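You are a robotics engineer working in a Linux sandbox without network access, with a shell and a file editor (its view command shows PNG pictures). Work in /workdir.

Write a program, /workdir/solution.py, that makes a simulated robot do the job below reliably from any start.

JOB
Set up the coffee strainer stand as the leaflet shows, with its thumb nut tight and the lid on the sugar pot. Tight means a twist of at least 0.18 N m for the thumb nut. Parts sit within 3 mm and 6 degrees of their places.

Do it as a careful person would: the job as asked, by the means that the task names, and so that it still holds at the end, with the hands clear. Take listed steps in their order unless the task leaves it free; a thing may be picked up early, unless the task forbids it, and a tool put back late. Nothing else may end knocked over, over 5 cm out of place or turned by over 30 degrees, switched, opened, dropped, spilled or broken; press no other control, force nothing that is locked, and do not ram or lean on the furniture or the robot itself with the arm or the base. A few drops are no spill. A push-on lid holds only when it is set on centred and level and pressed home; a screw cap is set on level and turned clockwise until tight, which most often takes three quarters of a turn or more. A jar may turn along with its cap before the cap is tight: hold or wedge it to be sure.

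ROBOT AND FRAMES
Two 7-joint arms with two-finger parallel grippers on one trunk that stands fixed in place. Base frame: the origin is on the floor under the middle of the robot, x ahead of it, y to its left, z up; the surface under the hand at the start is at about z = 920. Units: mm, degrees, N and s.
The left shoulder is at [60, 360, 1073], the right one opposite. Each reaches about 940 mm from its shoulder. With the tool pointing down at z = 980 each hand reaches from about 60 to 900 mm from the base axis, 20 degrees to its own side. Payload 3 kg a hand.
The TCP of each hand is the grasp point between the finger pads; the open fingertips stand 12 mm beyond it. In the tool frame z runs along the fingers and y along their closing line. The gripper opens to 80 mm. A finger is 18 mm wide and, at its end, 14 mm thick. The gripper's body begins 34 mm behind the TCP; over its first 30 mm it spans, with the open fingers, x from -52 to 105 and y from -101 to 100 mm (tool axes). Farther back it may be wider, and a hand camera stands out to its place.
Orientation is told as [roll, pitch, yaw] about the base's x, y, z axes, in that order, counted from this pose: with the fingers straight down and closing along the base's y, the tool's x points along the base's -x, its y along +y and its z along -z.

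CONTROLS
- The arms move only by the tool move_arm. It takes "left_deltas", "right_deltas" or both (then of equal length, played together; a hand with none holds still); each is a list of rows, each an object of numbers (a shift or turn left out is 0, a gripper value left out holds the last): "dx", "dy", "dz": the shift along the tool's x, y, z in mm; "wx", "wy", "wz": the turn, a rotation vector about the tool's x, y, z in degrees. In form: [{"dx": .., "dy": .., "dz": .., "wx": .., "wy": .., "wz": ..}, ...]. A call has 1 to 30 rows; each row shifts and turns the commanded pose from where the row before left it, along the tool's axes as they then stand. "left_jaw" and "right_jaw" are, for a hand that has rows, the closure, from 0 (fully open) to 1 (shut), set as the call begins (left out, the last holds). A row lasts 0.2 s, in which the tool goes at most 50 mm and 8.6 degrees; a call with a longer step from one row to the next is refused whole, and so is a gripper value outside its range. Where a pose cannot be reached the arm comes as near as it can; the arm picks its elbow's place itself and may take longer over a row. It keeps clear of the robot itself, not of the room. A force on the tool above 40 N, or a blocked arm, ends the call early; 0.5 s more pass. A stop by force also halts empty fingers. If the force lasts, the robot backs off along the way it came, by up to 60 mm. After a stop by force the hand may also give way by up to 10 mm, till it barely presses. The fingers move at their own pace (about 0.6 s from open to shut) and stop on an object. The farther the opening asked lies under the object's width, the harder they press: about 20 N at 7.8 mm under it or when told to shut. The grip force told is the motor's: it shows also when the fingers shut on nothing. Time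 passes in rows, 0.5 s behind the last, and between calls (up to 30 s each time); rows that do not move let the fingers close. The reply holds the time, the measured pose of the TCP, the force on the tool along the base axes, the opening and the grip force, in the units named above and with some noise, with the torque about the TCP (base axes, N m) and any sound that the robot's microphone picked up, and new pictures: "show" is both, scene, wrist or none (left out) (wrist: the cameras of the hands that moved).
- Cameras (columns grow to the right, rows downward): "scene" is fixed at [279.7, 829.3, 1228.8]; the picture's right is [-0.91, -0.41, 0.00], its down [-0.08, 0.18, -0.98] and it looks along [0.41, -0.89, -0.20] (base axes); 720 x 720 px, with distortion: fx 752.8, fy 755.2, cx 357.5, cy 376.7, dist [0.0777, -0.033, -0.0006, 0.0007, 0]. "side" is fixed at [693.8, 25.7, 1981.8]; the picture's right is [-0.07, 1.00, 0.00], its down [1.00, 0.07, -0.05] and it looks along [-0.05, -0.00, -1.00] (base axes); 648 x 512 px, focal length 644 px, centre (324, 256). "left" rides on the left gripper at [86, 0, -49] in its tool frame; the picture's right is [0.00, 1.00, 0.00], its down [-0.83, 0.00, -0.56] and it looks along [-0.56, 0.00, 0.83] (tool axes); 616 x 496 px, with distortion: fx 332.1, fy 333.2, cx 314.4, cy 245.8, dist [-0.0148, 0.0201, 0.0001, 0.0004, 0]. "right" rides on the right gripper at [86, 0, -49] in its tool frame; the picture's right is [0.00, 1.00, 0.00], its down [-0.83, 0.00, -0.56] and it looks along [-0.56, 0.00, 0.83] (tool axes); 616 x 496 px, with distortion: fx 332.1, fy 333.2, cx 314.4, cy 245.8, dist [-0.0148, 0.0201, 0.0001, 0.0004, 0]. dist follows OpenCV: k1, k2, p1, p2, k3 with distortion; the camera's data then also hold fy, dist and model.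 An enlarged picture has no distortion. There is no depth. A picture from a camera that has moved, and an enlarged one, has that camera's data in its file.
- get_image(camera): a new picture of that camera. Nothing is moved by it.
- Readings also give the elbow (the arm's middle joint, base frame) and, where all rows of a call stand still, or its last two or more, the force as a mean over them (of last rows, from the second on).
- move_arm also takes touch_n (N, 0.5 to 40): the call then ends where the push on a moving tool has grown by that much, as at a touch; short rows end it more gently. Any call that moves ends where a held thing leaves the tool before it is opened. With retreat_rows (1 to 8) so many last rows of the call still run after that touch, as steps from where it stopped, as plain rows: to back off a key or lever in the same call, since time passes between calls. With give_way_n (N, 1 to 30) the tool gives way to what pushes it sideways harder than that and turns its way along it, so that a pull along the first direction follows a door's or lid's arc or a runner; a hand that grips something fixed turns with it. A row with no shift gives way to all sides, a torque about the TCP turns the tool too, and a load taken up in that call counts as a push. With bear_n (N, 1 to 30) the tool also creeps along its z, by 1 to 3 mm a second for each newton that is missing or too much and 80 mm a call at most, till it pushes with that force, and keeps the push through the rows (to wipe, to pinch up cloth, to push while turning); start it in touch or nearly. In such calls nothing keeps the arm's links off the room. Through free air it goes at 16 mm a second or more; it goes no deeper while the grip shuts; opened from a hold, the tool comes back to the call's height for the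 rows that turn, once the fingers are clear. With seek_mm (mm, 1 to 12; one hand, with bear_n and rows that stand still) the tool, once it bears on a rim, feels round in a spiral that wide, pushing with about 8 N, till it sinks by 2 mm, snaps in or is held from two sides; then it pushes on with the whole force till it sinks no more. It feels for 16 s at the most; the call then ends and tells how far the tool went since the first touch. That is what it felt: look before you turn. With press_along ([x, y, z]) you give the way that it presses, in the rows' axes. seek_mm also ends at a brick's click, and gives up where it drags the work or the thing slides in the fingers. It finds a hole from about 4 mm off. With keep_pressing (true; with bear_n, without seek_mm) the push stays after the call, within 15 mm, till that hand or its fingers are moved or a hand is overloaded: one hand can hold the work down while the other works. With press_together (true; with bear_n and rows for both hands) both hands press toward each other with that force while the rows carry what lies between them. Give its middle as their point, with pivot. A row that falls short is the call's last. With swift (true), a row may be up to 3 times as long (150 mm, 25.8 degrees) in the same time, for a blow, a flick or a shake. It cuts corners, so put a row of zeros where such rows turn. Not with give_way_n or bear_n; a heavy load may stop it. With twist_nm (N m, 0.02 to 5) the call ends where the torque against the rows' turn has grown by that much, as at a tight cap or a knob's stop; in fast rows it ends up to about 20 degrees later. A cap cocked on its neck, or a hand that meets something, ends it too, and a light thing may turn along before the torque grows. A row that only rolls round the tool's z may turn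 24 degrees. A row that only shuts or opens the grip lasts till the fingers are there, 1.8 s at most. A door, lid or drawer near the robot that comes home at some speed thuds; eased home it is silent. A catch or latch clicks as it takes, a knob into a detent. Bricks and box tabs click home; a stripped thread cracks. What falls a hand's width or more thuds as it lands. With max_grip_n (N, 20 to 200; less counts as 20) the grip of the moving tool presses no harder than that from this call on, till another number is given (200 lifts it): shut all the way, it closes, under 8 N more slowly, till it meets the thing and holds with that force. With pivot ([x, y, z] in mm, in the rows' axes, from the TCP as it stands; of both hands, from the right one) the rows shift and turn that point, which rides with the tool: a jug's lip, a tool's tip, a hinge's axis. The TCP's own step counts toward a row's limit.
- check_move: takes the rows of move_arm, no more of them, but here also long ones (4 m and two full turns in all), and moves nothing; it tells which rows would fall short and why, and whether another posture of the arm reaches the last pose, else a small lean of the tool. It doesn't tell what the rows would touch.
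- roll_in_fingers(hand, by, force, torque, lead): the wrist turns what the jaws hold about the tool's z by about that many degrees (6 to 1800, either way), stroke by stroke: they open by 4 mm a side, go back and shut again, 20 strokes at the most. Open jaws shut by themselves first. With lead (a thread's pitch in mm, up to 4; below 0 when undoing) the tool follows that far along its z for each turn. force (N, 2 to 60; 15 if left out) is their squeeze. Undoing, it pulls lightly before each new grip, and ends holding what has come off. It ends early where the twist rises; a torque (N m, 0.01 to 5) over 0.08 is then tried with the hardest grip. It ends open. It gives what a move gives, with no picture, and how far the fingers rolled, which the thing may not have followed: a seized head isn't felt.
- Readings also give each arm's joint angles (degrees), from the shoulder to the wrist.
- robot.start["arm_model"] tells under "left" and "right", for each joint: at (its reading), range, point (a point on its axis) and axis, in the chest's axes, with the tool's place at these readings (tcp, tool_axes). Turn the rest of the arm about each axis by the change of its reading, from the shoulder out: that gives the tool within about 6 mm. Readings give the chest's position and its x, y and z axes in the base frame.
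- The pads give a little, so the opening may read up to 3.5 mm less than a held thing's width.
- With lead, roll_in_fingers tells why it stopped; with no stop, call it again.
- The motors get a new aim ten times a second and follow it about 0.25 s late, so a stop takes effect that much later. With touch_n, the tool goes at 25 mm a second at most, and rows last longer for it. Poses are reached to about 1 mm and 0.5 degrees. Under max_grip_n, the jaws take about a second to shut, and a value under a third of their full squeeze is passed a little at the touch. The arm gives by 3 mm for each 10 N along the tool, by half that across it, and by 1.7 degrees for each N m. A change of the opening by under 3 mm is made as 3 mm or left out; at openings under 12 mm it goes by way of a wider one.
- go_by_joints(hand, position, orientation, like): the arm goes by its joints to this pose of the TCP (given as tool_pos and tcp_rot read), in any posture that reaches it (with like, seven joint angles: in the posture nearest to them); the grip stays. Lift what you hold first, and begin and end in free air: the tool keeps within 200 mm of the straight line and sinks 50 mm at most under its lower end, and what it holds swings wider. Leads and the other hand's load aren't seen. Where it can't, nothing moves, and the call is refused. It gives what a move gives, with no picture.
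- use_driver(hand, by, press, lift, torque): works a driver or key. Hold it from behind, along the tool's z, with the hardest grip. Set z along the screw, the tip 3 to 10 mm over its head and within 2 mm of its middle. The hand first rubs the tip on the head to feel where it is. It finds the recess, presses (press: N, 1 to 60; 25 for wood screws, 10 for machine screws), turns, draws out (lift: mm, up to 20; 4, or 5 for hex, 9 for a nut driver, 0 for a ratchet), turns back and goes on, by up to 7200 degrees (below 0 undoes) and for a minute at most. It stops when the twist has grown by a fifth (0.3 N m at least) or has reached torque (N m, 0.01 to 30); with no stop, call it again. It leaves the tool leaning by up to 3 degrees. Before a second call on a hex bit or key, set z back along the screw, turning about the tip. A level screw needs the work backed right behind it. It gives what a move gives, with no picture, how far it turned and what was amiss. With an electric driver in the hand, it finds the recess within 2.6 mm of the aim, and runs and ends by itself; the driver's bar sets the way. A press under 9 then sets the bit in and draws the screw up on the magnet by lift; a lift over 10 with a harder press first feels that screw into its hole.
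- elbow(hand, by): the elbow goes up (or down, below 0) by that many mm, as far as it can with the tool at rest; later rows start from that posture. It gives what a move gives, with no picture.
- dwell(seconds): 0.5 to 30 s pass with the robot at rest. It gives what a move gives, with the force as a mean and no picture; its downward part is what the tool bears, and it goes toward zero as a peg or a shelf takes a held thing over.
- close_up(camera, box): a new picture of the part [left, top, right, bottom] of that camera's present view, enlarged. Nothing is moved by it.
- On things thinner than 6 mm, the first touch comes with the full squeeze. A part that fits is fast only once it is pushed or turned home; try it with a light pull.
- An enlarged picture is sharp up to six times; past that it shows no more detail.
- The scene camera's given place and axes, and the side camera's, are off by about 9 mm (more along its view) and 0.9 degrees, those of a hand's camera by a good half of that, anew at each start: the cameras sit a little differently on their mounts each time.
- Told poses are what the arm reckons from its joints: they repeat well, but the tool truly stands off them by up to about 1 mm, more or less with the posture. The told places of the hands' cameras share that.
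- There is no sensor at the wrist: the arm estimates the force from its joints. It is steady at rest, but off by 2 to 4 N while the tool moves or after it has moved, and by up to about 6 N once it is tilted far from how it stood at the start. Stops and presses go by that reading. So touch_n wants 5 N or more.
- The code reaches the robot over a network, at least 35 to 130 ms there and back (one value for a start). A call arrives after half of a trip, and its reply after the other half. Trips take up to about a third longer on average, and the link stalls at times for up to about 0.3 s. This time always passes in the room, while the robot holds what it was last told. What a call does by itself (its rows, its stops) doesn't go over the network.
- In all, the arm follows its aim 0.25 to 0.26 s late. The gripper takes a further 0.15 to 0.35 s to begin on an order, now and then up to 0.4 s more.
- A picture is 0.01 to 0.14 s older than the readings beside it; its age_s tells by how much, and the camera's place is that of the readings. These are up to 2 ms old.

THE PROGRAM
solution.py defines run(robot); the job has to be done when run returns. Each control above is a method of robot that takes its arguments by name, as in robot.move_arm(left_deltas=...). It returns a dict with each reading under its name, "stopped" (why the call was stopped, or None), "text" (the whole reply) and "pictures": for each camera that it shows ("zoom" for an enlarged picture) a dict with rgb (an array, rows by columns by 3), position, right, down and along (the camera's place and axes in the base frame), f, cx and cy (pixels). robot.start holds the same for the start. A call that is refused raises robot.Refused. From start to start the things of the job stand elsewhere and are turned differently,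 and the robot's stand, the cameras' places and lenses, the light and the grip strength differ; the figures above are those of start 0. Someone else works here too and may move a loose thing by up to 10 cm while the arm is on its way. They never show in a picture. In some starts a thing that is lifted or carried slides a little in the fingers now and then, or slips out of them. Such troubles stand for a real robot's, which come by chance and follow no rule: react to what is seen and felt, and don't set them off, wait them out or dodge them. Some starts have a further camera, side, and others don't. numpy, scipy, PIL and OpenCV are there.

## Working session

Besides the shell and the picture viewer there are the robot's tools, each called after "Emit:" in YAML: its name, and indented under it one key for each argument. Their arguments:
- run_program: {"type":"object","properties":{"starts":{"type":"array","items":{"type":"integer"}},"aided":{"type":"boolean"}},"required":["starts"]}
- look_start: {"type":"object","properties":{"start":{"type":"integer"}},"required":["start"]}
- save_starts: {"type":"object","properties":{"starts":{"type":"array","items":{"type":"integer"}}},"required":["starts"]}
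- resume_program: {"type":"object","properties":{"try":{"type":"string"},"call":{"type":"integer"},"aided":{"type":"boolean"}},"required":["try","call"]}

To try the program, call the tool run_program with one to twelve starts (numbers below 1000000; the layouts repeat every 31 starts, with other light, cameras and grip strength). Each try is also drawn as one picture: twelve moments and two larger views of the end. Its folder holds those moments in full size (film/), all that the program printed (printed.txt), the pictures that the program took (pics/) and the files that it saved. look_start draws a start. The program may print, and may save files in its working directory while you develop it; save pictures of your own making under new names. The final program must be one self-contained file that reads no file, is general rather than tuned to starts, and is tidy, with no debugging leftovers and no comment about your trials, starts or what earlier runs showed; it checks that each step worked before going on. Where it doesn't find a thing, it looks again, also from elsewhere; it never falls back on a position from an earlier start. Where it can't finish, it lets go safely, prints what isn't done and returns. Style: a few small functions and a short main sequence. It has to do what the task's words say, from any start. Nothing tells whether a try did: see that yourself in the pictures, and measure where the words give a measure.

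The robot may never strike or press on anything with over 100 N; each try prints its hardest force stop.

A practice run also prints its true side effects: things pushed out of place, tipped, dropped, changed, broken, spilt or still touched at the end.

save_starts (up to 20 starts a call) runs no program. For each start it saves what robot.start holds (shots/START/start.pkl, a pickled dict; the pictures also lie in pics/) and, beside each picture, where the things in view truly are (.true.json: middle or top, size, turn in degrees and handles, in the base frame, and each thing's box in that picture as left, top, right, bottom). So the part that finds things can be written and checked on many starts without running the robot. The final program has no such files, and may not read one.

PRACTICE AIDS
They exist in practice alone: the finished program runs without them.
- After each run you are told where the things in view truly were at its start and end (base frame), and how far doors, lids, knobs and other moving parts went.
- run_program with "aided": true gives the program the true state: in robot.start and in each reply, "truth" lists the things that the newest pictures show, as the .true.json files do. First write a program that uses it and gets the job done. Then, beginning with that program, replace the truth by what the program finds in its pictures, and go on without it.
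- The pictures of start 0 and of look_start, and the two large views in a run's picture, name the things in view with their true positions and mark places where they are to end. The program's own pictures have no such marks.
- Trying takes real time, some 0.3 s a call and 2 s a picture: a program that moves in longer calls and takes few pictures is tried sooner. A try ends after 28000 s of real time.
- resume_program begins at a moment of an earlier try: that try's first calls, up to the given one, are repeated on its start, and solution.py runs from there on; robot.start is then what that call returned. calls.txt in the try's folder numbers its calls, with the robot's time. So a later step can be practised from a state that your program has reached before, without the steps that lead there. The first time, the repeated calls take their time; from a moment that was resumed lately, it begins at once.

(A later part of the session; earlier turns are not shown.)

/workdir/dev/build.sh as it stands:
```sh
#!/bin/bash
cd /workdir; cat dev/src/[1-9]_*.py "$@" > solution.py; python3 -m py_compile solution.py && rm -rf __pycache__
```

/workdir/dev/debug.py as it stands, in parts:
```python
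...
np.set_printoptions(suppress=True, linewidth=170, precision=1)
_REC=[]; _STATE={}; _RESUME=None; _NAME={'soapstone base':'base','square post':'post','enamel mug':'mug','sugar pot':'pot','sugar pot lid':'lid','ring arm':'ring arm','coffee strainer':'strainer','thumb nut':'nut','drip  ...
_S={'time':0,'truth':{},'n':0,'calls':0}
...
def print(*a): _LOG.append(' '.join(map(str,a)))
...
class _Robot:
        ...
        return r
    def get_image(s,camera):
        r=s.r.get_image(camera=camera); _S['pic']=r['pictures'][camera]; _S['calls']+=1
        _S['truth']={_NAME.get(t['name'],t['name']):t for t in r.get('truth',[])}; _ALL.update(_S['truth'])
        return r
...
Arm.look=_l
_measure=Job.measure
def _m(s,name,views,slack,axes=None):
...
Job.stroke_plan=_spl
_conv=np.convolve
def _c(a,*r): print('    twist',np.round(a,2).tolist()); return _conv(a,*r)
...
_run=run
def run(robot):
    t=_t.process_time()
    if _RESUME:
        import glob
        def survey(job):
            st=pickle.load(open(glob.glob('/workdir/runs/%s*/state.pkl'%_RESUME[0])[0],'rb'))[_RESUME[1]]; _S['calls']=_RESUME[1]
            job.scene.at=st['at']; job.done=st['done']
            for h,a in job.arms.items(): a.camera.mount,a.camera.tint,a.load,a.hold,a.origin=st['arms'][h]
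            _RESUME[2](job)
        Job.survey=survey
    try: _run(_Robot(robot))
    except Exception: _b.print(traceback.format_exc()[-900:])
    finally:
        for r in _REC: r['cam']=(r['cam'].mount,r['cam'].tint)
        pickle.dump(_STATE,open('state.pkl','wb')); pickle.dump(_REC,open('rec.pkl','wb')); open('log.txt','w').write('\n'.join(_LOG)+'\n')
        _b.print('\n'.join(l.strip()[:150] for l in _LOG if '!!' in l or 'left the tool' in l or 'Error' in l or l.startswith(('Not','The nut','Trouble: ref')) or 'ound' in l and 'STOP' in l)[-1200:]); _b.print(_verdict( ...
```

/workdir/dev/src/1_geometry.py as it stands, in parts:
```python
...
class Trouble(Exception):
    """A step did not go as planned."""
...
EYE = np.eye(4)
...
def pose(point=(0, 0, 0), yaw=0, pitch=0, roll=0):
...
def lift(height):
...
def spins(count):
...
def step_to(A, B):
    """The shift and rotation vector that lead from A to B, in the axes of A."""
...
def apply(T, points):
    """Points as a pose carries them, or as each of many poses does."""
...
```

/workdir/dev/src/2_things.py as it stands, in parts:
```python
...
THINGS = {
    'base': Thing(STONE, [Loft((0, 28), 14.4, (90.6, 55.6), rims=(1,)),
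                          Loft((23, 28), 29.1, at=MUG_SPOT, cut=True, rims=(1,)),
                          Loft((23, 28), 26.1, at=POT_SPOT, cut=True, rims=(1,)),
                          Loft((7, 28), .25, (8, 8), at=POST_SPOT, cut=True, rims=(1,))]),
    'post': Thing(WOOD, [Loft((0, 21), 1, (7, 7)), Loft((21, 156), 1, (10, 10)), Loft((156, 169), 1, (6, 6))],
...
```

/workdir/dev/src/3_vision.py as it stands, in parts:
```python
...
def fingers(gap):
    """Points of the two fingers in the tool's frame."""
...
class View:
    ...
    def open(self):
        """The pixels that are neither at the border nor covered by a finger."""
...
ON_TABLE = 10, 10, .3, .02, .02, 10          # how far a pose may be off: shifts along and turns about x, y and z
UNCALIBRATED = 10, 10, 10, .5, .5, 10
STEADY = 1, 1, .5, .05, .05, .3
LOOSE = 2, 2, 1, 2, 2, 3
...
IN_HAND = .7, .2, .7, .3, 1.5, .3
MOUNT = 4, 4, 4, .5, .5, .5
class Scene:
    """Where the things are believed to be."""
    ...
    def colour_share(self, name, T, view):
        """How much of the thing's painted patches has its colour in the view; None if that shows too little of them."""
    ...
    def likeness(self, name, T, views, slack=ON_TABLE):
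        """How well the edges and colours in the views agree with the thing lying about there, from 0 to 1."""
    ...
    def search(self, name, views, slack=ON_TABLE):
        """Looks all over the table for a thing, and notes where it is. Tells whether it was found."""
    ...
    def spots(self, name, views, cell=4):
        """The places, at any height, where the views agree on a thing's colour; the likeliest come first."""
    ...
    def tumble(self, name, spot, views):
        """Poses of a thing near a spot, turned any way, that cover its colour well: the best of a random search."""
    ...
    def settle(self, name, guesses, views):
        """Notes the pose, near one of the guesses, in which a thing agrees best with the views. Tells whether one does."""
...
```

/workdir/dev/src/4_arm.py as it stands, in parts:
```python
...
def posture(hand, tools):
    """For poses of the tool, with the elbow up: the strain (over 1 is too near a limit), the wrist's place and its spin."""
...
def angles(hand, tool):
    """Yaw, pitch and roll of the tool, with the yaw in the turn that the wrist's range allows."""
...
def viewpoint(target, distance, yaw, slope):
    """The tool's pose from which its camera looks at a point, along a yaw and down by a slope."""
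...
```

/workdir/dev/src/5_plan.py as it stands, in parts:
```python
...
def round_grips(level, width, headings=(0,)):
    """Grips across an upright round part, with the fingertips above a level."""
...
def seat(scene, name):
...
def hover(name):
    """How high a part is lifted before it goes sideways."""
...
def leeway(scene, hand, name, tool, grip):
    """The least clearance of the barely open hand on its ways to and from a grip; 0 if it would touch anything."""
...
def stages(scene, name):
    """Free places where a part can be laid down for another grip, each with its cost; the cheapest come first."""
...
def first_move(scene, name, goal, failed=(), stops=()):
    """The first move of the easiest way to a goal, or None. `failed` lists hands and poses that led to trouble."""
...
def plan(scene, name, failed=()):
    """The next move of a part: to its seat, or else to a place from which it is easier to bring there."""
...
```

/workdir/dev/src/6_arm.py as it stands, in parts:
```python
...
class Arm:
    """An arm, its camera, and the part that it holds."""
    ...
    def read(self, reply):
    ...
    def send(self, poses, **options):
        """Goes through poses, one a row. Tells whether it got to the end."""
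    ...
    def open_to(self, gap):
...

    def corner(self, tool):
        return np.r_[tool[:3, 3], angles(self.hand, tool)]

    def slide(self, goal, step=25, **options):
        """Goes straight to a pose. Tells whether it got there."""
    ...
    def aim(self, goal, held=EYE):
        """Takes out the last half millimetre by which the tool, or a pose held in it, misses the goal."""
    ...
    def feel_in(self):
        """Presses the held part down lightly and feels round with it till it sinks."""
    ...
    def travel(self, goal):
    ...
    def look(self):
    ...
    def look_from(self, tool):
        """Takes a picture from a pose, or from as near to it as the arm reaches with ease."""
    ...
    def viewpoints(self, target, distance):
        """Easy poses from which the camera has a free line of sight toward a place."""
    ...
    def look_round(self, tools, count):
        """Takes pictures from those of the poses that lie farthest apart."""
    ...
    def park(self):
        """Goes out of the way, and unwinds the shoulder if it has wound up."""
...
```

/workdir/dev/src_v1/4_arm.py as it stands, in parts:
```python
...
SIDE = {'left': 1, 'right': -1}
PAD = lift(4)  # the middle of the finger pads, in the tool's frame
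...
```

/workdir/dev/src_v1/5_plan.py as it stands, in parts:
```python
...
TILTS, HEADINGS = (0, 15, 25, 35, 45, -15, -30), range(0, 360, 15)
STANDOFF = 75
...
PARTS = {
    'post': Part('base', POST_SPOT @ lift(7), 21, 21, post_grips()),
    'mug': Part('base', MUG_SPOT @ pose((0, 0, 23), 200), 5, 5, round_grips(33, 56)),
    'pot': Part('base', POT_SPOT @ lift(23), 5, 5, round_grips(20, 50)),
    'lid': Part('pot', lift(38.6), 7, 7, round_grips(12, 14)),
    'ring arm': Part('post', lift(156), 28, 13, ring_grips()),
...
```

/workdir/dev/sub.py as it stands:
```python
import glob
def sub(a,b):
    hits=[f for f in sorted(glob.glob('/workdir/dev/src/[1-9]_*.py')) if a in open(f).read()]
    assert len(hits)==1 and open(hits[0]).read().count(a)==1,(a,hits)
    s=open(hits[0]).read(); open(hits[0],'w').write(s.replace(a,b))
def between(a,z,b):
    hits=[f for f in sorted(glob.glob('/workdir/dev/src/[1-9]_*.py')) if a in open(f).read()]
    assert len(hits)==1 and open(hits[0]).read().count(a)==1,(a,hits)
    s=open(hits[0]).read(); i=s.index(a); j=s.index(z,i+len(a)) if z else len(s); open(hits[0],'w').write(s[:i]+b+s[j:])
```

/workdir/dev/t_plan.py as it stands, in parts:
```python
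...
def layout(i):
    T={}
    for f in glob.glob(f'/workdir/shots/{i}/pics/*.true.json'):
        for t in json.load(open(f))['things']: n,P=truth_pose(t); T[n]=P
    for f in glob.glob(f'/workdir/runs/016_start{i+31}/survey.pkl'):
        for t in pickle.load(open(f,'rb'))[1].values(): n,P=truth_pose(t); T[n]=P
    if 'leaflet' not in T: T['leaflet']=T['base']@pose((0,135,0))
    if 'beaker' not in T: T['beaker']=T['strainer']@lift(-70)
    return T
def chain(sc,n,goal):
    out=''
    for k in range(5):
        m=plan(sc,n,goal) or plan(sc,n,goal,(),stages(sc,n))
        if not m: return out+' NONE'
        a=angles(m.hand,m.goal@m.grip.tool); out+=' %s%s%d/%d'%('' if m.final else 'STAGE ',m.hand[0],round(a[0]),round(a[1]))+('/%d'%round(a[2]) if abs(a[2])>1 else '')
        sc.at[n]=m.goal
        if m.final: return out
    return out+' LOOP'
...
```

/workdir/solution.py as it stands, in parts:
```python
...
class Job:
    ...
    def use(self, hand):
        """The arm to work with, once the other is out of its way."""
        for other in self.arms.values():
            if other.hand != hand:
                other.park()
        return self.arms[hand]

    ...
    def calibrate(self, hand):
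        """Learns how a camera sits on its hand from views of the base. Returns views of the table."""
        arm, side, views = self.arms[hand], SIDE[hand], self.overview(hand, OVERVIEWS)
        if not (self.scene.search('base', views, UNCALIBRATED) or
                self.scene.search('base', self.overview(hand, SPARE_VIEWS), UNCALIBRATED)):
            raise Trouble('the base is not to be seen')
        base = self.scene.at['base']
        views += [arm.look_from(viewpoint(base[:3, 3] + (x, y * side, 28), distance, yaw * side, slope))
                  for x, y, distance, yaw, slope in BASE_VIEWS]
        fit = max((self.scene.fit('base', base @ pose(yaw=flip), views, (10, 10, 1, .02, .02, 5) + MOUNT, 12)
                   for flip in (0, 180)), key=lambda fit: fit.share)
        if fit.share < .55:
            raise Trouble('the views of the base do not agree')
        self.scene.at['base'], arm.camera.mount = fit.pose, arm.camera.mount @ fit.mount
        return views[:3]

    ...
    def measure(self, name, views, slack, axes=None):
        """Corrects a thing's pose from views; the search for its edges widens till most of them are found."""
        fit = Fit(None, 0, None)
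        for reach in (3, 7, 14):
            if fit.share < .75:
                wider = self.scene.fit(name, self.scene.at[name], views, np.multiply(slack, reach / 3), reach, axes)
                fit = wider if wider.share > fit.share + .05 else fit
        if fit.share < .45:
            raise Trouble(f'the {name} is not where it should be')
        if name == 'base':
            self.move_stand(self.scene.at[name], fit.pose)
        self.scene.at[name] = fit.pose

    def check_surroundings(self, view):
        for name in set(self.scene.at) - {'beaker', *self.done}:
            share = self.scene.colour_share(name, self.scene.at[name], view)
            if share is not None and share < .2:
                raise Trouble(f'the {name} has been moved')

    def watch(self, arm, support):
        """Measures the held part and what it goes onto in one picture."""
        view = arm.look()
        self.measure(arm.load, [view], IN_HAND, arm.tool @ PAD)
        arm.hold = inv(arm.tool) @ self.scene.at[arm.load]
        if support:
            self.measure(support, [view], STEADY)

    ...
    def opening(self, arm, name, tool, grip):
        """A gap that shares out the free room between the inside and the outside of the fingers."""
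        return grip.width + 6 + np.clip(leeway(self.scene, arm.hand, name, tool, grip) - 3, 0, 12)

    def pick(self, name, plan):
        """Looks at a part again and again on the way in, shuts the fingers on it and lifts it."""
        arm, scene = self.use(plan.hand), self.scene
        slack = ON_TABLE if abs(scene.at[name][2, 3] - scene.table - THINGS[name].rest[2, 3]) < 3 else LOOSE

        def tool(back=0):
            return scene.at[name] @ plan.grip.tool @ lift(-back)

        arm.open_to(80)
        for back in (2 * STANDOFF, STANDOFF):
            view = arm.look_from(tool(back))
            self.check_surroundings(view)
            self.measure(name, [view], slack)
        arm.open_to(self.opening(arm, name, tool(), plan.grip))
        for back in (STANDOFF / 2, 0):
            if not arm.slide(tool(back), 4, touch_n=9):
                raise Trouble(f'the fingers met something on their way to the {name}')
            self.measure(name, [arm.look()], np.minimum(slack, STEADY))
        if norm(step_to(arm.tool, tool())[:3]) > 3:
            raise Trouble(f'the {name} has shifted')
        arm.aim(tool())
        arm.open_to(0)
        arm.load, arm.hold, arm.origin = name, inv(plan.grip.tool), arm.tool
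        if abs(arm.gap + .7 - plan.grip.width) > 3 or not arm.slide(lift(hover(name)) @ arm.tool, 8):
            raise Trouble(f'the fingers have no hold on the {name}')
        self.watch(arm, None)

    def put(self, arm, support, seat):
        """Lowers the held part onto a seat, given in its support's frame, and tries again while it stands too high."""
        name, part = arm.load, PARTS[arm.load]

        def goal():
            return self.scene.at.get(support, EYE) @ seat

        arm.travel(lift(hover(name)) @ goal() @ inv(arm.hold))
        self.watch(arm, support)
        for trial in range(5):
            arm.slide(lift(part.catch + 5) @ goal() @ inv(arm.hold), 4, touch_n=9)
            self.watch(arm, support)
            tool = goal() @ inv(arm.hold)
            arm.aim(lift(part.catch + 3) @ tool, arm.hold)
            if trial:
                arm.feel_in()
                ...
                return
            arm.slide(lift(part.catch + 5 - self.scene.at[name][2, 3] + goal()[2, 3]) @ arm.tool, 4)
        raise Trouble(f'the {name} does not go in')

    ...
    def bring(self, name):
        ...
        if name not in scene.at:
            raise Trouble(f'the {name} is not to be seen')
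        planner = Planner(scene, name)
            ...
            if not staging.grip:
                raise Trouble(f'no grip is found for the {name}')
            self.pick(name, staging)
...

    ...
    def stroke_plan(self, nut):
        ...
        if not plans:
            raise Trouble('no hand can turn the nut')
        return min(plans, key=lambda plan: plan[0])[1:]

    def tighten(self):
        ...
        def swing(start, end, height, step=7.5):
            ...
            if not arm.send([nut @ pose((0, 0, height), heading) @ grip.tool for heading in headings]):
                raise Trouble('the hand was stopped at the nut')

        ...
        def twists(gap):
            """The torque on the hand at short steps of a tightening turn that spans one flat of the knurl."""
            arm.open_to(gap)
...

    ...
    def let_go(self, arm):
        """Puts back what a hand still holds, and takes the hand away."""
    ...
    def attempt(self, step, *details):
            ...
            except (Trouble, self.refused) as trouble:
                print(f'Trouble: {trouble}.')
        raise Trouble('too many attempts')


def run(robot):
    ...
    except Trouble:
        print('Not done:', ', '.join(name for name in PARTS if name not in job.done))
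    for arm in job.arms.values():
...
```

```bash
cd /workdir; cat > dev/src/7_job.py <<'E'
# ---------------------------------------------------------------- turning the nut

PITCH, THREAD = 1, 6  # the nut's lead, and how far it runs down the stud
TIGHT = .2            # N m


def stroke_plan(scene, nut):
    """The hand, grip, first heading and span that allow the longest easy strokes about the nut."""
    plans = []
    for hand, grip in product(SIDE, round_grips(0, 26.3)):
        tools = nut @ spins(len(HEADINGS)) @ grip.tool
        strains = posture(hand, tools)[0]
        free = np.array([strain < .95 and leeway(scene, hand, 'nut', tool, grip) > 0 for strain, tool in zip(strains, tools)])
        for first, count in product(range(len(tools)), range(3, 14, 2)):
            span = np.arange(first, first + count) % len(tools)
            if free[span].all():
                cost = 6 / (count - 1) + grip.cost + strains[span].max() ** 2
                plans.append((cost, hand, grip, HEADINGS[first], HEADINGS.step * (count - 1)))
    if not plans:
        raise Trouble('no hand can turn the nut')
    return min(plans, key=lambda plan: plan[0])[1:]


class Strokes:
    """A hand that turns the nut: it grips, turns clockwise through a span, opens and swings back."""

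    def __init__(self, arm, nut, grip, low, span):
        self.arm, self.nut, self.grip, self.low, self.high, self.span = arm, nut, grip, low, low + span, span
        self.clear = grip.width + 14

    def tool(self, heading, height=0):
        return self.nut @ pose((0, 0, height), heading) @ self.grip.tool

    def swing(self, start, end, height=0, step=7.5):
        if not self.arm.send([self.tool(heading, height) for heading in np.linspace(start, end, 2 + int(abs(end - start) / step))[1:]]):
            raise Trouble('the hand was stopped at the nut')

    def stroke(self, height, step):
        self.arm.open_to(0)
        self.swing(self.high, self.low, height, step)
        self.arm.open_to(self.clear)
        self.swing(self.low, self.high, height)

    def torques(self, gap):
        """The torque on the hand at short steps of a tightening turn that spans one flat of the knurl."""
        self.arm.open_to(gap)
        headings, torques = self.high - np.arange(3, min(self.span, 45), 3), []
        for heading in headings:
            self.arm.send([self.tool(heading)] * 3)
            torques.append(self.arm.torque[2])
        self.arm.open_to(self.clear)
        self.swing(headings[-1], self.high)
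        return np.array(torques)

    def run_down(self):
        """Runs the nut down the stud and turns on till it is tight. Returns the twist that it withstands."""
        for turned in np.arange(0, THREAD / PITCH + .5, self.span / 360):
            self.stroke(max(0, THREAD / 2 - turned * PITCH), 7.5)
        idle = self.torques(self.clear)
        for _ in range(4):
            for _ in range(0, 180, self.span):
                self.stroke(0, 3)
            twist = np.convolve(self.torques(0) - idle, np.ones(3) / 3, 'valid').max()
            if twist > TIGHT:
                return twist
        raise Trouble('the nut does not get tight')


# ---------------------------------------------------------------- keeping track of the things

OVERVIEWS = (580, 200, 0, 72), (700, 170, -160, 88)  # aim of the left camera in x and y, its yaw and slope; the right mirrors it
SPARE_VIEWS = (780, 330, -90, 70), (450, 250, -90, 80), (520, 0, -30, 60)
BASE_VIEWS = (20, 0, 230, -180, 85), (-30, 0, 230, -90, 55), (0, 40, 300, 45, 60), (0, 0, 240, 0, 45)


class Eyes:
    """Finds and measures the things with the two arms' cameras, and knows which parts are on their seats."""

    def __init__(self, robot):
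        self.scene, self.seated = Scene(), []
        self.arms = {hand: Arm(robot, hand, self.scene) for hand in SIDE}

    def use(self, hand):
        """The arm to work with, once the other is out of its way."""
        for other in self.arms.values():
            if other.hand != hand:
                other.park()
        return self.arms[hand]

    def overview(self, hand, aims):
        arm, side = self.use(hand), SIDE[hand]
        arm.open_to(80)
        return [arm.look_from(viewpoint((x, y * side, self.scene.table), 410, yaw * side, slope)) for x, y, yaw, slope in aims]

    def circle(self, target, distance, count):
        """Views of a place from several sides, taken by the arm that gets round it best."""
        options = {hand: arm.viewpoints(target, distance) for hand, arm in self.arms.items()}
        hand = max(options, key=lambda hand: len(options[hand]))
        return self.use(hand).look_round(options[hand], count) if options[hand] else []

    def calibrate(self, hand):
        """Learns how a camera sits on its hand from views of the base. Returns views of the table."""
        scene, arm, side, views = self.scene, self.arms[hand], SIDE[hand], self.overview(hand, OVERVIEWS)
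        if not (scene.search('base', views, UNCALIBRATED) or scene.search('base', self.overview(hand, SPARE_VIEWS), UNCALIBRATED)):
            raise Trouble('the base is not to be seen')
        views += [arm.look_from(viewpoint(scene.at['base'][:3, 3] + (x, y * side, 28), distance, yaw * side, slope))
                  for x, y, distance, yaw, slope in BASE_VIEWS]
        for reach in (20, 10):
            fit = max((scene.fit('base', scene.at['base'] @ turn, views, (10, 10, 1, .02, .02, 5) + MOUNT, reach)
                       for turn in spins(2)), key=lambda fit: fit.share)
            scene.at['base'], arm.camera.mount = fit.pose, arm.camera.mount @ fit.mount
        if not fit.share > .55:
            arm.camera.mount = EYE
            raise Trouble('the views of the base do not agree')
        return views[:3]

    def survey(self):
        """Calibrates the cameras and looks for the things as they are laid out. Tells whether all parts were found."""
        views, missing = [view for hand in SIDE for view in self.calibrate(hand)], ['leaflet', *PARTS]
        for hand in (None, *SIDE):
            views += self.overview(hand, SPARE_VIEWS) if hand and missing else []
            missing = [name for name in missing if not self.scene.search(name, views)]
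        self.note_beaker()
        return not set(missing) & set(PARTS)

    def look_again(self):
        """Finds whatever is no longer where it was."""
        scene, views = self.scene, [view for hand in SIDE for view in self.overview(hand, OVERVIEWS)]
        base = scene.at['base']
        if scene.likeness('base', base, views) < .5 and scene.search('base', views):
            self.carry_along(base)
        for name in PARTS:
            if name not in self.seated and (name not in scene.at or scene.likeness(name, scene.at[name], views) < .55):
                self.find(name, views)
        self.note_beaker()
        self.inspect()

    def find(self, name, views):
        """Looks closely at the places where a part may have got to, however it lies, till it is found."""
        scene, thing = self.scene, THINGS[name]
        former = [scene.at.pop(name)] if name in scene.at else []
        for hand in (None, *SIDE):
            views = views + (self.overview(hand, SPARE_VIEWS) if hand else [])
            for spot in scene.spots(name, views):
                close = self.circle(spot, 220 + norm(thing.high - thing.low) / 2, 4)
                spot = min(scene.spots(name, close + views) or [spot], key=lambda other: norm(other - spot))
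                if close and scene.settle(name, former + scene.tumble(name, spot, close), close):
                    return

    def note_beaker(self):
        """The beaker stands under the strainer as long as that hangs in it."""
        place = self.scene.at.get('strainer', EYE) @ inv(THINGS['strainer'].rest)
        if abs(place[2, 3] - self.scene.table) < 6 and place[2, 2] > .95:
            self.scene.at['beaker'] = pose((*place[:2, 3], self.scene.table))

    def carry_along(self, base):
        """Lets the seated parts follow the base from its former pose."""
        for name in self.seated:
            self.scene.at[name] = self.scene.at['base'] @ inv(base) @ self.scene.at[name]

    def measure(self, name, views, slack, axes=None):
        """Corrects a thing's pose from views that show it; the search for its edges widens till most of them are found."""
        former = self.scene.at[name]
        fit = self.scene.fit(name, former, views, slack, 3, axes)
        for reach in (7, 14):
            if fit.share < .75:
                wider = self.scene.fit(name, former, views, np.multiply(slack, reach / 3), reach, axes)
                fit = wider if wider.share > fit.share + .05 else fit
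        if fit.share < .45:
            self.seated = [other for other in self.seated if other != name]
            raise Trouble(f'the {name} is not where it should be')
        self.scene.at[name] = fit.pose
        if name == 'base':
            self.carry_along(former)

    def miss(self, name):
        """By how many mm and degrees a part is off its seat. The nut may be anywhere on its thread."""
        goal, thing = seat(self.scene, name), THINGS[name]
        self.scene.at[name] = min(self.scene.at[name] @ thing.turns, key=lambda T: norm(step_to(goal, T)[3:]))
        miss = step_to(goal, self.scene.at[name])
        miss[2] -= np.clip(miss[2], -THREAD, 0) * (name == 'nut')
        return norm(miss[:3]), norm(miss[3:5] if thing.round else miss[3:])

    def inspect(self):
        """Measures the stand from several sides, and notes which parts are on their seats."""
        views = self.circle(apply(self.scene.at['base'], np.array([-10, 0, 110 if 'lid' in self.seated else 70])), 300, 3)
        self.measure('base', views, STEADY)
        seated = []
        for name, part in PARTS.items():
            if name in self.scene.at and part.support in ('base', *seated) and self.miss(name)[0] < 20:
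                self.measure(name, views, LOOSE)
                distance, angle = self.miss(name)
                seated += [name] * bool(distance < part.play and angle < 2 * part.play)
        self.seated = seated

    def check_surroundings(self, view):
        for name in set(self.scene.at) - {'beaker', 'leaflet', *self.seated}:
            share = self.scene.colour_share(name, self.scene.at[name], view)
            if share is not None and share < .2:
                raise Trouble(f'the {name} has been moved')

    def watch(self, arm, support=None):
        """Measures the held part and what it goes onto in one picture."""
        view = arm.look()
        self.measure(arm.load, [view], IN_HAND, arm.tool @ PAD)
        arm.hold = inv(arm.tool) @ self.scene.at[arm.load]
        if support:
            self.measure(support, [view], STEADY)


# ---------------------------------------------------------------- the job

STEPS = 'survey', 'recover', 'make_room', 'post', 'mug', 'pot', 'lid', 'ring arm', 'nut', 'tighten', 'straighten', 'strainer'
TRIES = 12


class Job:
    """The steps of the job. A step that is a part's name brings that part to its seat; the others are methods."""

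    def __init__(self, robot):
        self.eyes, self.done, self.failed = Eyes(robot), set(), {name: [] for name in PARTS}
        self.scene = self.eyes.scene

    def to_do(self):
        return [step for step in STEPS if step not in self.done and step not in self.eyes.seated]

    def do(self, step):
        if step in PARTS:
            self.bring(step)
        else:
            getattr(self, step)()
            self.done.add(step)

    def survey(self):
        if self.eyes.survey():
            self.done.add('recover')

    def recover(self):
        self.withdraw()
        self.eyes.look_again()

    def withdraw(self):
        """Puts back what a hand still holds, and takes the hands away."""
        for arm in self.eyes.arms.values():
            if arm.load:
                arm.slide(lift(hover(arm.load)) @ arm.tool, 8)
                arm.travel(lift(hover(arm.load)) @ arm.origin)
                arm.slide(lift(-2) @ arm.origin, 2, touch_n=8)
            if arm.gap < 75:
                arm.let_go(arm.gap + 8)
        for arm in self.eyes.arms.values():
            arm.park()

    def make_room(self):
        """Moves aside any part that no hand would get at once the earlier parts stand in their places."""
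        future = Scene()
        future.at.update(self.scene.at)
        for name in PARTS:
            if name in self.scene.at and not plan(future, name):
                places = [place for place, _ in stages(self.scene, name) if norm((place - self.scene.at['base'])[:2, 3]) > 190]
                move = next(filter(None, (first_move(self.scene, name, place) for place in places[:60])), None)
                self.carry(name, move, None)
            future.at[name] = seat(future, name)

    def bring(self, name):
        if name not in self.scene.at:
            raise Trouble(f'the {name} is not to be seen')
        move = plan(self.scene, name, self.failed[name])
        self.carry(name, move, PARTS[name].support if move and move.final else None)
        if move.final:
            self.scene.at[name] = seat(self.scene, name)
            self.eyes.inspect()

    def carry(self, name, move, support):
        """Picks a part up and puts it onto a support, or else onto the table."""
        if not move:
            raise Trouble(f'no grip is found for the {name}')
        self.failed[name] += [(move.hand, place @ move.grip.tool) for place in (self.scene.at[name], move.goal)]
        goal = inv(self.scene.at.get(support, EYE)) @ move.goal
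        arm = self.grasp(name, move)
        arm.load, arm.hold, arm.origin = name, inv(move.grip.tool), arm.tool
        if not arm.slide(lift(hover(name)) @ arm.tool, 8):
            raise Trouble(f'the {name} does not come up')
        self.eyes.watch(arm)
        self.put(arm, support, goal)
        arm.let_go(self.opening(arm, name, arm.tool, move.grip))
        self.scene.at[name] = self.scene.at.get(support, EYE) @ goal
        del self.failed[name][-2:]

    def opening(self, arm, name, tool, grip):
        """A gap that shares out the free room between the inside and the outside of the fingers."""
        return grip.width + 6 + np.clip(leeway(self.scene, arm.hand, name, tool, grip) - 3, 0, 12)

    def grasp(self, name, move):
        """Looks at a part again and again on the way in, and shuts the fingers on it. Returns the arm."""
        eyes, arm = self.eyes, self.eyes.use(move.hand)

        def tool(back=0):
            return self.scene.at[name] @ move.grip.tool @ lift(-back)

        arm.open_to(80)
        for back in (2 * STANDOFF, STANDOFF):
            view = arm.look_from(tool(back))
            eyes.check_surroundings(view)
            eyes.measure(name, [view], ON_TABLE)
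        arm.open_to(self.opening(arm, name, tool(), move.grip))
        for back in (STANDOFF / 2, 0):
            if not arm.slide(tool(back), 4, touch_n=9):
                raise Trouble(f'the fingers met something on their way to the {name}')
            eyes.measure(name, [arm.look()], np.minimum(ON_TABLE, STEADY))
        if norm(step_to(arm.tool, tool())[:3]) > 3:
            raise Trouble(f'the {name} has shifted')
        arm.aim(tool())
        arm.open_to(0)
        if abs(arm.gap + .7 - move.grip.width) > 3:
            raise Trouble(f'the fingers have no hold on the {name}')
        return arm

    def put(self, arm, support, place):
        """Lowers the held part onto a place, given in its support's frame, and tries again while it stands too high."""
        name, catch = arm.load, PARTS[arm.load].catch

        def goal():
            return self.scene.at.get(support, EYE) @ place

        arm.travel(lift(hover(name)) @ goal() @ inv(arm.hold))
        self.eyes.watch(arm, support)
        for trial in range(5):
            arm.slide(lift(catch + 5) @ goal() @ inv(arm.hold), 4, touch_n=9)
            self.eyes.watch(arm, support)
            tool = goal() @ inv(arm.hold)
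            arm.aim(lift(catch + 3) @ tool, arm.hold)
            if trial and support:
                arm.feel_in()
            arm.slide(lift(tool[2, 3] - arm.tool[2, 3] - 3) @ arm.tool, 1.2, touch_n=8)
            self.eyes.watch(arm)
            height = self.scene.at[name][2, 3] - goal()[2, 3]
            if -3.5 < height < (2 if support else 4):
                return
            arm.slide(lift(catch + 5 - height) @ arm.tool, 4)
        raise Trouble(f'the {name} does not go in')

    def tighten(self):
        scene = self.scene
        upright = seat(scene, 'post') @ PARTS['nut'].seat
        nut = pose((*(scene.at['nut'] + upright)[:2, 3] / 2, upright[2, 3] - THREAD))
        scene.at['ring arm'] = seat(scene, 'ring arm')
        hand, *strokes = stroke_plan(scene, nut)
        arm = self.eyes.use(hand)
        strokes = Strokes(arm, nut, *strokes)
        arm.travel(strokes.tool(strokes.high, THREAD / 2) @ lift(-STANDOFF))
        arm.open_to(strokes.clear)
        if not arm.slide(strokes.tool(strokes.high, THREAD / 2), 4, touch_n=9):
            raise Trouble('the fingers met something on their way to the nut')
        print(f'The nut withstands a twist of {strokes.run_down():.2f} N m.')
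        arm.let_go(strokes.clear)
        scene.at['nut'] = seat(scene, 'nut') @ lift(-THREAD)

    def straighten(self):
        """Turns the ring arm, which the nut has dragged round with the post, back in line with the base."""
        move = first_move(self.scene, 'ring arm', self.scene.at['ring arm'])
        if move:
            arm = self.grasp('ring arm', move)
            ring = self.scene.at['ring arm']
            self.scene.at['ring arm'] = ring @ pose(yaw=step_to(ring, self.scene.at['base'])[5])
            arm.aim(self.scene.at['ring arm'] @ inv(ring) @ arm.tool)
            arm.let_go(self.opening(arm, 'ring arm', arm.tool, move.grip))
        self.eyes.inspect()


def run(robot):
    job, tries = Job(robot), Counter()
    while job.to_do() and tries[step := job.to_do()[0]] < TRIES:
        tries[step] += 1
        try:
            job.do(step)
        except (Trouble, robot.Refused) as trouble:
            print(f'Trouble: {trouble}.')
            job.done.discard('recover')
    with suppress(Trouble, robot.Refused):
        job.withdraw()
    left = [step for step in job.to_do() if step != 'recover']
    print('Not done: ' + ', '.join(left) if left else 'The stand is set up.')
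E
PYTHONPATH=dev python3 - <<'E'
from sub import *
sub('''    def corner(self, tool):''','''    def let_go(self, gap):
        """Opens the fingers a little, draws them back, and opens them wide."""
        self.load = None
        self.open_to(gap)
        self.slide(self.tool @ lift(-STANDOFF), 10)
        self.open_to(80)

    def corner(self, tool):''')
s=open('dev/debug.py').read()
i=s.index('_measure=Job.measure'); j=s.index('_conv=np.convolve')
s=s[:i]+'''_measure=Eyes.measure
_MID={'base':(0,0,14),'post':(0,0,92),'mug':(11,0,29),'pot':(0,0,22.8),'lid':(0,0,14.5),'ring arm':(0,-47,7),'nut':(0,0,8),'strainer':(34.5,0,-20.5)}
def _err(name,N):
    t=_S['truth'].get(name)
    return ('err',apply(N,np.array(_MID[name],float))-t['centre'],'tilt',round(float(np.degrees(np.arccos(np.clip(N[2,2],-1,1))))),t['tilt']) if t else ()
def _m(s,name,views,slack,axes=None):
    T=s.scene.at[name]; shares=[]; fit=s.scene.fit
    def f(*a): r=fit(*a); shares.append(round(r.share,2)); return r
    s.scene.fit=f
    try: _measure(s,name,views,slack,axes)
    finally:
        del s.scene.fit
        N=s.scene.at[name]
        if views:
            _REC[views[-1].n]['fits'].append((name,T,N,slack,axes))
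            print('    v%d%s %-8s'%(views[-1].n,'*'*(len(views)>1),name),np.array(shares).tolist(),'at',N[:3,3],'moved',np.r_[N[:3,3]-T[:3,3],Rotation.from_matrix(N[:3,:3]@T[:3,:3].T).as_rotvec(degrees=True)],*_err(name,N))
Eyes.measure=_m
_settle=Scene.settle
def _st(s,name,guesses,views):
    r=_settle(s,name,guesses,views); print('  settle',name,[v.n for v in views],r,*((s.at[name][:3,3],*_err(name,s.at[name])) if r else (_ALL.get(name,{}).get('centre'),))); return r
Scene.settle=_st
_insp=Eyes.inspect
def _in(s):
    _insp(s); print('  inspect',{n:np.round(s.miss(n),1).tolist() for n in PARTS if n in s.scene.at and PARTS[n].support in s.scene.at and s.miss(n)[0]<20},len(s.seated))
Eyes.inspect=_in
def _trace(cls,name,show=lambda *a:''):
    f=getattr(cls,name)
    def g(s,*a,**k):
        print('[%d s, call %d]'%(_S['time'],_S['calls']),name,show(s,*a))
        _STATE[_S['calls']]=_STATE.get(_S['calls']) or dict(at=dict(s.scene.at),done=set(s.done),seated=list(s.eyes.seated),arms={h:(a.camera.mount,a.camera.tint,a.load,a.hold,a.origin,a.easy_joints) for h,a in s.eyes.arms.items()})
        return f(s,*a,**k)
    setattr(cls,name,g)
_trace(Job,'carry',lambda s,n,p,sup:(n,p.hand,sup,round(float(p.cost),2),angles(p.hand,s.scene.at[n]@p.grip.tool).round().tolist(),angles(p.hand,p.goal@p.grip.tool).round().tolist(),p.goal[:3,3].round().tolist()) if p else n)
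_trace(Job,'do',lambda s,n:n); _trace(Job,'put')
_sp=stroke_plan
def stroke_plan(*a): r=_sp(*a); print('    strokes',r[0],angles(r[0],r[1].tool).round(),r[2:]); return r
'''+s[j:]
i=s.index('    if _RESUME:'); j=s.index('    try: _run(')
s=s[:i]+'''    if _RESUME:
        import glob
        init=Job.__init__
        def _init(job,robot):
            init(job,robot)
            st=pickle.load(open(glob.glob('/workdir/runs/%s*/state.pkl'%_RESUME[0])[0],'rb'))[_RESUME[1]]; _S['calls']=_RESUME[1]
            job.scene.at.update(st['at']); job.done=st['done']; job.eyes.seated=st['seated']
            for h,a in job.eyes.arms.items(): a.camera.mount,a.camera.tint,a.load,a.hold,a.origin,a.easy_joints=st['arms'][h]
            _RESUME[2](job)
        Job.__init__=_init
'''+s[j:]
s=s.replace('''    def get_image(s,camera):''','''    def go_by_joints(s,**kw):
        print('  !! unwind'); r=s.r.go_by_joints(**kw); _S['calls']+=1; return r
    def get_image(s,camera):''').replace("l.startswith(('Not','The nut','Trouble: ref'))","l.startswith(('Not','The nut','Trouble: ref','  settle'))").replace(" or 'left the tool' in l","").replace(" or 'ound' in l and 'STOP' in l","")
open('dev/debug.py','w').write(s)
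E
dev/build.sh dev/debug.py; timeout 500 python3 dev/t_plan.py 8,28,16,0,25 2>&1 | tail -5; sed -i 's/m=plan(sc,n,goal) or plan(sc,n,goal,(),stages(sc,n))/m=plan(sc,n)/' dev/t_plan.py;  timeout 500 python3 dev/t_plan.py 8,28,16,0,25
```

```text
      ~~~~^^^^^^^^^^^
  File "<string>", line 742, in plan
  File "<string>", line 721, in first_move
  File "<string>", line 721, in <genexpr>
ValueError: too many values to unpack (expected 2)
 8 |po l-1/-50 |mu l-11/-15 |po l-166/25 |li r194/35 |ri l-181/35 |nu l-181/35 |st l-99/-13/31 1s
28 |po STAGE l-120/0 l-7/-45 |mu l-17/-15 |po l-157/35 |li l-187/15 |ri l-187/35 |nu l-187/35 |st r94/-11/-46 2s
16 |po r90/-50 |mu l-10/0 |po l-150/15 |li r0/0 |ri l-180/15 |nu NONE |st r90/0/-15 18s
 0 |po STAGE r150/0 l-97/-50 |mu l-137/15 |po r38/0 |li r113/0 |ri l-7/-15 |nu l-172/15 |st r83/0/-15 2s
25 |po l-77/-60 |mu l3/-15 |po r43/-15 |li r178/15 |ri STAGE l-120/15 l-167/25 |nu l-182/25 |st r103/0/-30 3s
```

Emit:
run_program:
  starts: [39,40,41,47,59,37]
  aided: true

```text
start 39: the program ran to its end; ended at 856 s after 463 calls; force stops 0; side effects: none; picture: runs/025_start39/film.png
truly, at the start (base frame, mm): soapstone base middle [817.0, 119.0, 934.0], turned -91.0 degrees; square post middle [694.0, 100.0, 931.0], turned 79.0 degrees; enamel mug middle [628.0, 285.0, 949.0], turned -36.0 degrees; sugar pot middle [574.0, 174.0, 943.0], turned -152.0 degrees; sugar pot lid middle [758.0, -227.0, 934.0], turned -136.0 degrees; ring arm middle [851.0, 377.0, 927.0], turned -163.0 degrees; coffee strainer middle [776.0, -89.0, 970.0], turned -77.0 degrees; thumb nut middle [623.0, 50.0, 928.0], turned 122.0 degrees; drip beaker middle [769.0, -55.0, 955.0], turned -117.0 degrees
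truly, at the end (base frame, mm): soapstone base middle [817.0, 119.0, 934.0], turned -91.0 degrees; square post middle [864.0, 158.0, 1019.0], turned -1.0 degrees; enamel mug middle [790.0, 172.0, 972.0], turned 108.0 degrees; sugar pot middle [800.0, 60.0, 966.0], turned 161.0 degrees; sugar pot lid middle [800.0, 60.0, 996.0], turned 148.0 degrees; ring arm middle [817.0, 159.0, 1090.0], turned -92.0 degrees; coffee strainer middle [793.0, 125.0, 1076.0], turned -93.0 degrees; thumb nut middle [864.0, 158.0, 1105.0], turned 42.0 degrees
The nut withstands a twist of 0.28 N m.
post [0,-1,0] t1 | mug [-2,0,0] t0 y-1 | pot [-1,-1,0] t0 | lid [-1,-1,0] t0 | ring [0,-1,0] t1 y-1 | nut [0,-1,0] t1 | stra [0,0,0] t1 y-2 cpu 73 s, 96 pictures

start 40: the program ran to its end; ended at 1017 s after 515 calls; force stops 0; side effects: none; picture: runs/025_start40/film.png
truly, at the start (base frame, mm): soapstone base middle [704.0, 33.0, 934.0], turned -92.0 degrees; square post middle [598.0, 54.0, 931.0], turned 87.0 degrees; enamel mug middle [465.0, 296.0, 949.0], turned 105.0 degrees; sugar pot middle [552.0, -187.0, 943.0], turned 166.0 degrees; sugar pot lid middle [486.0, -17.0, 934.0], turned -75.0 degrees; ring arm middle [613.0, 267.0, 927.0], turned -145.0 degrees; coffee strainer middle [696.0, -200.0, 970.0], turned -77.0 degrees; thumb nut middle [457.0, 118.0, 928.0], turned 22.0 degrees; drip beaker middle [689.0, -166.0, 955.0], turned -117.0 degrees
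truly, at the end (base frame, mm): soapstone base middle [704.0, 33.0, 934.0], turned -92.0 degrees; square post middle [751.0, 71.0, 1019.0], turned -92.0 degrees; enamel mug middle [678.0, 84.0, 972.0], turned 109.0 degrees; sugar pot middle [688.0, -27.0, 966.0], turned 60.0 degrees; sugar pot lid middle [687.0, -27.0, 996.0], turned 88.0 degrees; ring arm middle [704.0, 73.0, 1089.0], turned -92.0 degrees; coffee strainer middle [681.0, 39.0, 1076.0], turned -92.0 degrees; thumb nut middle [750.0, 71.0, 1105.0], turned 163.0 degrees
!! [242 s, call 117] the pot has slipped out of the fingers
settle pot [43, 44, 45, 46] True [636.5 -95.5 945.1] err [ 0.7  0.5 -0.3] tilt 91 90
!! unwind
The nut withstands a twist of 0.34 N m.
post [0,-1,0] t1 | mug [1,0,0] t0 y1 | pot [1,1,0] t0 | lid [1,0,0] t0 | ring [0,-1,-1] t1 y0 | nut [0,-2,0] t1 | stra [0,1,0] t1 y0 cpu 97 s, 120 pictures

start 41: the program ran to its end; ended at 796 s after 469 calls; force stops 0; side effects: none; picture: runs/025_start41/film.png
truly, at the start (base frame, mm): soapstone base middle [762.0, 73.0, 934.0], turned -93.0 degrees; square post middle [649.0, 124.0, 931.0], turned 89.0 degrees; enamel mug middle [653.0, 351.0, 949.0], turned 127.0 degrees; sugar pot middle [509.0, 12.0, 943.0], turned 1.0 degrees; sugar pot lid middle [526.0, -116.0, 934.0], turned 93.0 degrees; ring arm middle [776.0, 316.0, 927.0], turned 180.0 degrees; coffee strainer middle [797.0, -154.0, 970.0], turned -72.0 degrees; thumb nut middle [552.0, 118.0, 928.0], turned 16.0 degrees; drip beaker middle [787.0, -121.0, 955.0], turned -112.0 degrees
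truly, at the end (base frame, mm): soapstone base middle [762.0, 73.0, 934.0], turned -93.0 degrees; square post middle [811.0, 110.0, 1019.0], turned -92.0 degrees; enamel mug middle [738.0, 126.0, 972.0], turned 105.0 degrees; sugar pot middle [744.0, 14.0, 966.0], turned -108.0 degrees; sugar pot lid middle [745.0, 13.0, 996.0], turned 60.0 degrees; ring arm middle [763.0, 113.0, 1090.0], turned -94.0 degrees; coffee strainer middle [738.0, 81.0, 1076.0], turned -93.0 degrees; thumb nut middle [810.0, 110.0, 1105.0], turned -88.0 degrees
The nut withstands a twist of 0.24 N m.
post [0,0,0] t0 | mug [-1,1,0] t0 y-2 | pot [0,0,0] t0 | lid [1,1,0] t0 | ring [0,-1,0] t0 y-1 | nut [1,-1,0] t0 | stra [-1,0,0] t0 y0 cpu 72 s, 98 pictures

start 47: the program ran to its end; ended at 1282 s after 618 calls; force stops 0; side effects: none; picture: runs/025_start47/film.png
truly, at the start (base frame, mm): soapstone base middle [684.0, 32.0, 934.0], turned -90.0 degrees; square post middle [563.0, -48.0, 931.0], turned 100.0 degrees; enamel mug middle [495.0, 233.0, 949.0], turned 64.0 degrees; sugar pot middle [411.0, -47.0, 943.0], turned 137.0 degrees; sugar pot lid middle [491.0, -75.0, 934.0], turned -176.0 degrees; ring arm middle [659.0, 265.0, 927.0], turned 164.0 degrees; coffee strainer middle [679.0, -237.0, 970.0], turned -83.0 degrees; thumb nut middle [793.0, 105.0, 928.0], turned 75.0 degrees; drip beaker middle [675.0, -203.0, 955.0], turned -123.0 degrees
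truly, at the end (base frame, mm): soapstone base middle [684.0, 32.0, 934.0], turned -90.0 degrees; square post middle [730.0, 72.0, 1019.0], turned 91.0 degrees; enamel mug middle [656.0, 83.0, 972.0], turned 111.0 degrees; sugar pot middle [669.0, -27.0, 966.0], turned -28.0 degrees; sugar pot lid middle [669.0, -26.0, 996.0], turned -177.0 degrees; ring arm middle [683.0, 73.0, 1090.0], turned -91.0 degrees; coffee strainer middle [659.0, 40.0, 1076.0], turned -90.0 degrees; thumb nut middle [730.0, 72.0, 1105.0], turned 127.0 degrees
!! [861 s, call 438] the nut does not get tight
The nut withstands a twist of 0.21 N m.
post [0,-1,0] t0 | mug [0,0,0] t0 y1 | pot [-1,0,0] t0 | lid [-2,0,0] t0 | ring [-1,-1,0] t0 y-1 | nut [0,-1,0] t0 | stra [-3,-1,0] t0 y0 cpu 103 s, 111 pictures

start 59: the program ran to its end; ended at 313 s after 159 calls; force stops 0; side effects: none; picture: runs/025_start59/film.png
truly, at the start (base frame, mm): soapstone base middle [808.0, 131.0, 934.0], turned -97.0 degrees; square post middle [689.0, 89.0, 931.0], turned 91.0 degrees; enamel mug middle [693.0, 330.0, 949.0], turned 70.0 degrees; sugar pot middle [711.0, -188.0, 943.0], turned 144.0 degrees; sugar pot lid middle [608.0, -129.0, 934.0], turned -98.0 degrees; ring arm middle [856.0, 353.0, 927.0], turned -171.0 degrees; coffee strainer middle [859.0, -120.0, 970.0], turned -68.0 degrees; thumb nut middle [557.0, 284.0, 928.0], turned 164.0 degrees; drip beaker middle [847.0, -88.0, 955.0], turned -108.0 degrees
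truly, at the end (base frame, mm): soapstone base middle [808.0, 131.0, 934.0], turned -97.0 degrees; square post middle [689.0, 89.0, 931.0], turned 91.0 degrees; enamel mug middle [693.0, 330.0, 949.0], turned 70.0 degrees; sugar pot middle [711.0, -188.0, 943.0], turned 144.0 degrees; sugar pot lid middle [608.0, -129.0, 934.0], turned -98.0 degrees; ring arm middle [856.0, 353.0, 927.0], turned -171.0 degrees; coffee strainer middle [859.0, -120.0, 970.0], turned -68.0 degrees; thumb nut middle [557.0, 284.0, 928.0], turned 164.0 degrees
!! [25 s, call 14] the views of the base do not agree
!! [50 s, call 27] the views of the base do not agree
!! [76 s, call 40] the views of the base do not agree
!! [102 s, call 53] the views of the base do not agree
!! [126 s, call 66] the views of the base do not agree
!! [151 s, call 79] the views of the base do not agree
!! [177 s, call 92] the views of the base do not agree
!! [202 s, call 105] the views of the base do not agree
!! [227 s, call 118] the views of the base do not agree
!! [252 s, call 131] the views of the base do not agree
!! [278 s, call 144] the views of the base do not agree
!! [303 s, call 157] the views of the base do not agree
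!! unwind
Not done: survey, make_room, post, mug, pot, lid, ring arm, nut, tighten, straighten, strainer
post [96,-160,-88] t90 | mug [-133,-110,-23] t0 y-33 | pot [268,-42,-23] t0 | lid [222,-152,-62] t0 | ring [-186,21,-163] t0 y-74 | nut [-81,-315,-177] t0 | stra [248,105,-106] t0 y29 cpu 45 s, 72 pictures

start 37: the program ran to its end; ended at 2849 s after 1376 calls; force stops 0; side effects: none; picture: runs/025_start37/film.png
truly, at the start (base frame, mm): soapstone base middle [738.0, 57.0, 934.0], turned -101.0 degrees; square post middle [614.0, 35.0, 931.0], turned 89.0 degrees; enamel mug middle [496.0, 84.0, 949.0], turned 106.0 degrees; sugar pot middle [636.0, -157.0, 943.0], turned -80.0 degrees; sugar pot lid middle [583.0, -287.0, 934.0], turned -94.0 degrees; ring arm middle [515.0, 239.0, 927.0], turned 103.0 degrees; coffee strainer middle [783.0, -162.0, 970.0], turned -59.0 degrees; thumb nut middle [725.0, 211.0, 928.0], turned 97.0 degrees; drip beaker middle [765.0, -132.0, 955.0], turned -99.0 degrees
truly, at the end (base frame, mm): soapstone base middle [738.0, 57.0, 934.0], turned -101.0 degrees; square post middle [790.0, 88.0, 1019.0], turned -101.0 degrees; enamel mug middle [721.0, 112.0, 972.0], turned 97.0 degrees; sugar pot middle [712.0, 1.0, 966.0], turned -16.0 degrees; sugar pot lid middle [455.0, -70.0, 934.0], turned 38.0 degrees; ring arm middle [742.0, 97.0, 1086.0], turned -101.0 degrees; coffee strainer middle [783.0, -162.0, 970.0], turned -59.0 degrees; thumb nut middle [787.0, 89.0, 1111.0], turned -155.0 degrees
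all 604] the pot does not go in
settle pot [183, 184, 185, 186] True [710.7  -1.2 992.4] err [ 0.1 -1.2  3.6] tilt 179 0
!! [1336 s, call 720] the lid is not to be seen
settle lid [219, 220, 221, 222] False [479.0, -87.0, 934.0]
settle lid [223, 224, 225, 226] True [470.4 -82.5 944.8] err [0.4 0.5 0.2] tilt 137 136
!! [1503 s, call 788] the lid is not where it should be
settle lid [243, 244, 245, 246] False [453.0, -67.0, 934.0]
settle lid [250, 251, 252, 253] False [453.0, -67.0, 934.0]
settle lid [257, 258, 259, 260] False [453.0, -67.0, 934.0]
!! [1674 s, call 849] the lid is not to be seen
settle lid [268, 269, 270, 271] False [453.0, -67.0, 934.0]
settle lid [275, 276, 277, 278] False [453.0, -67.0, 934.0]
settle lid [282, 283, 284, 285] False [453.0, -67.0, 934.0]
!! [1845 s, call 910] the lid is not to be seen
settle lid [293, 294, 295, 296] True [454.4 -67.3 920.1] err [ 1.4 -0.3  0.6] tilt 0 0
!! [2049 s, call 1003] the lid does not go in
!! [2237 s, call 1093] the lid does not go in
!! [2434 s, call 1185] the lid does not go in
!! [2632 s, call 1275] the lid does not go in
!! unwind
!! [2825 s, call 1368] the lid does not go in
Not done: lid, tighten, straighten, strainer
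post [0,-2,0] t2 | mug [0,1,0] t0 y-2 | pot [0,0,0] t180 | lid [2,1,8] t0 | ring [0,-4,-4] t6 y0 | nut [-1,-5,6] t2 | stra [212,110,-106] t0 y42 cpu 367 s, 408 pictures
```

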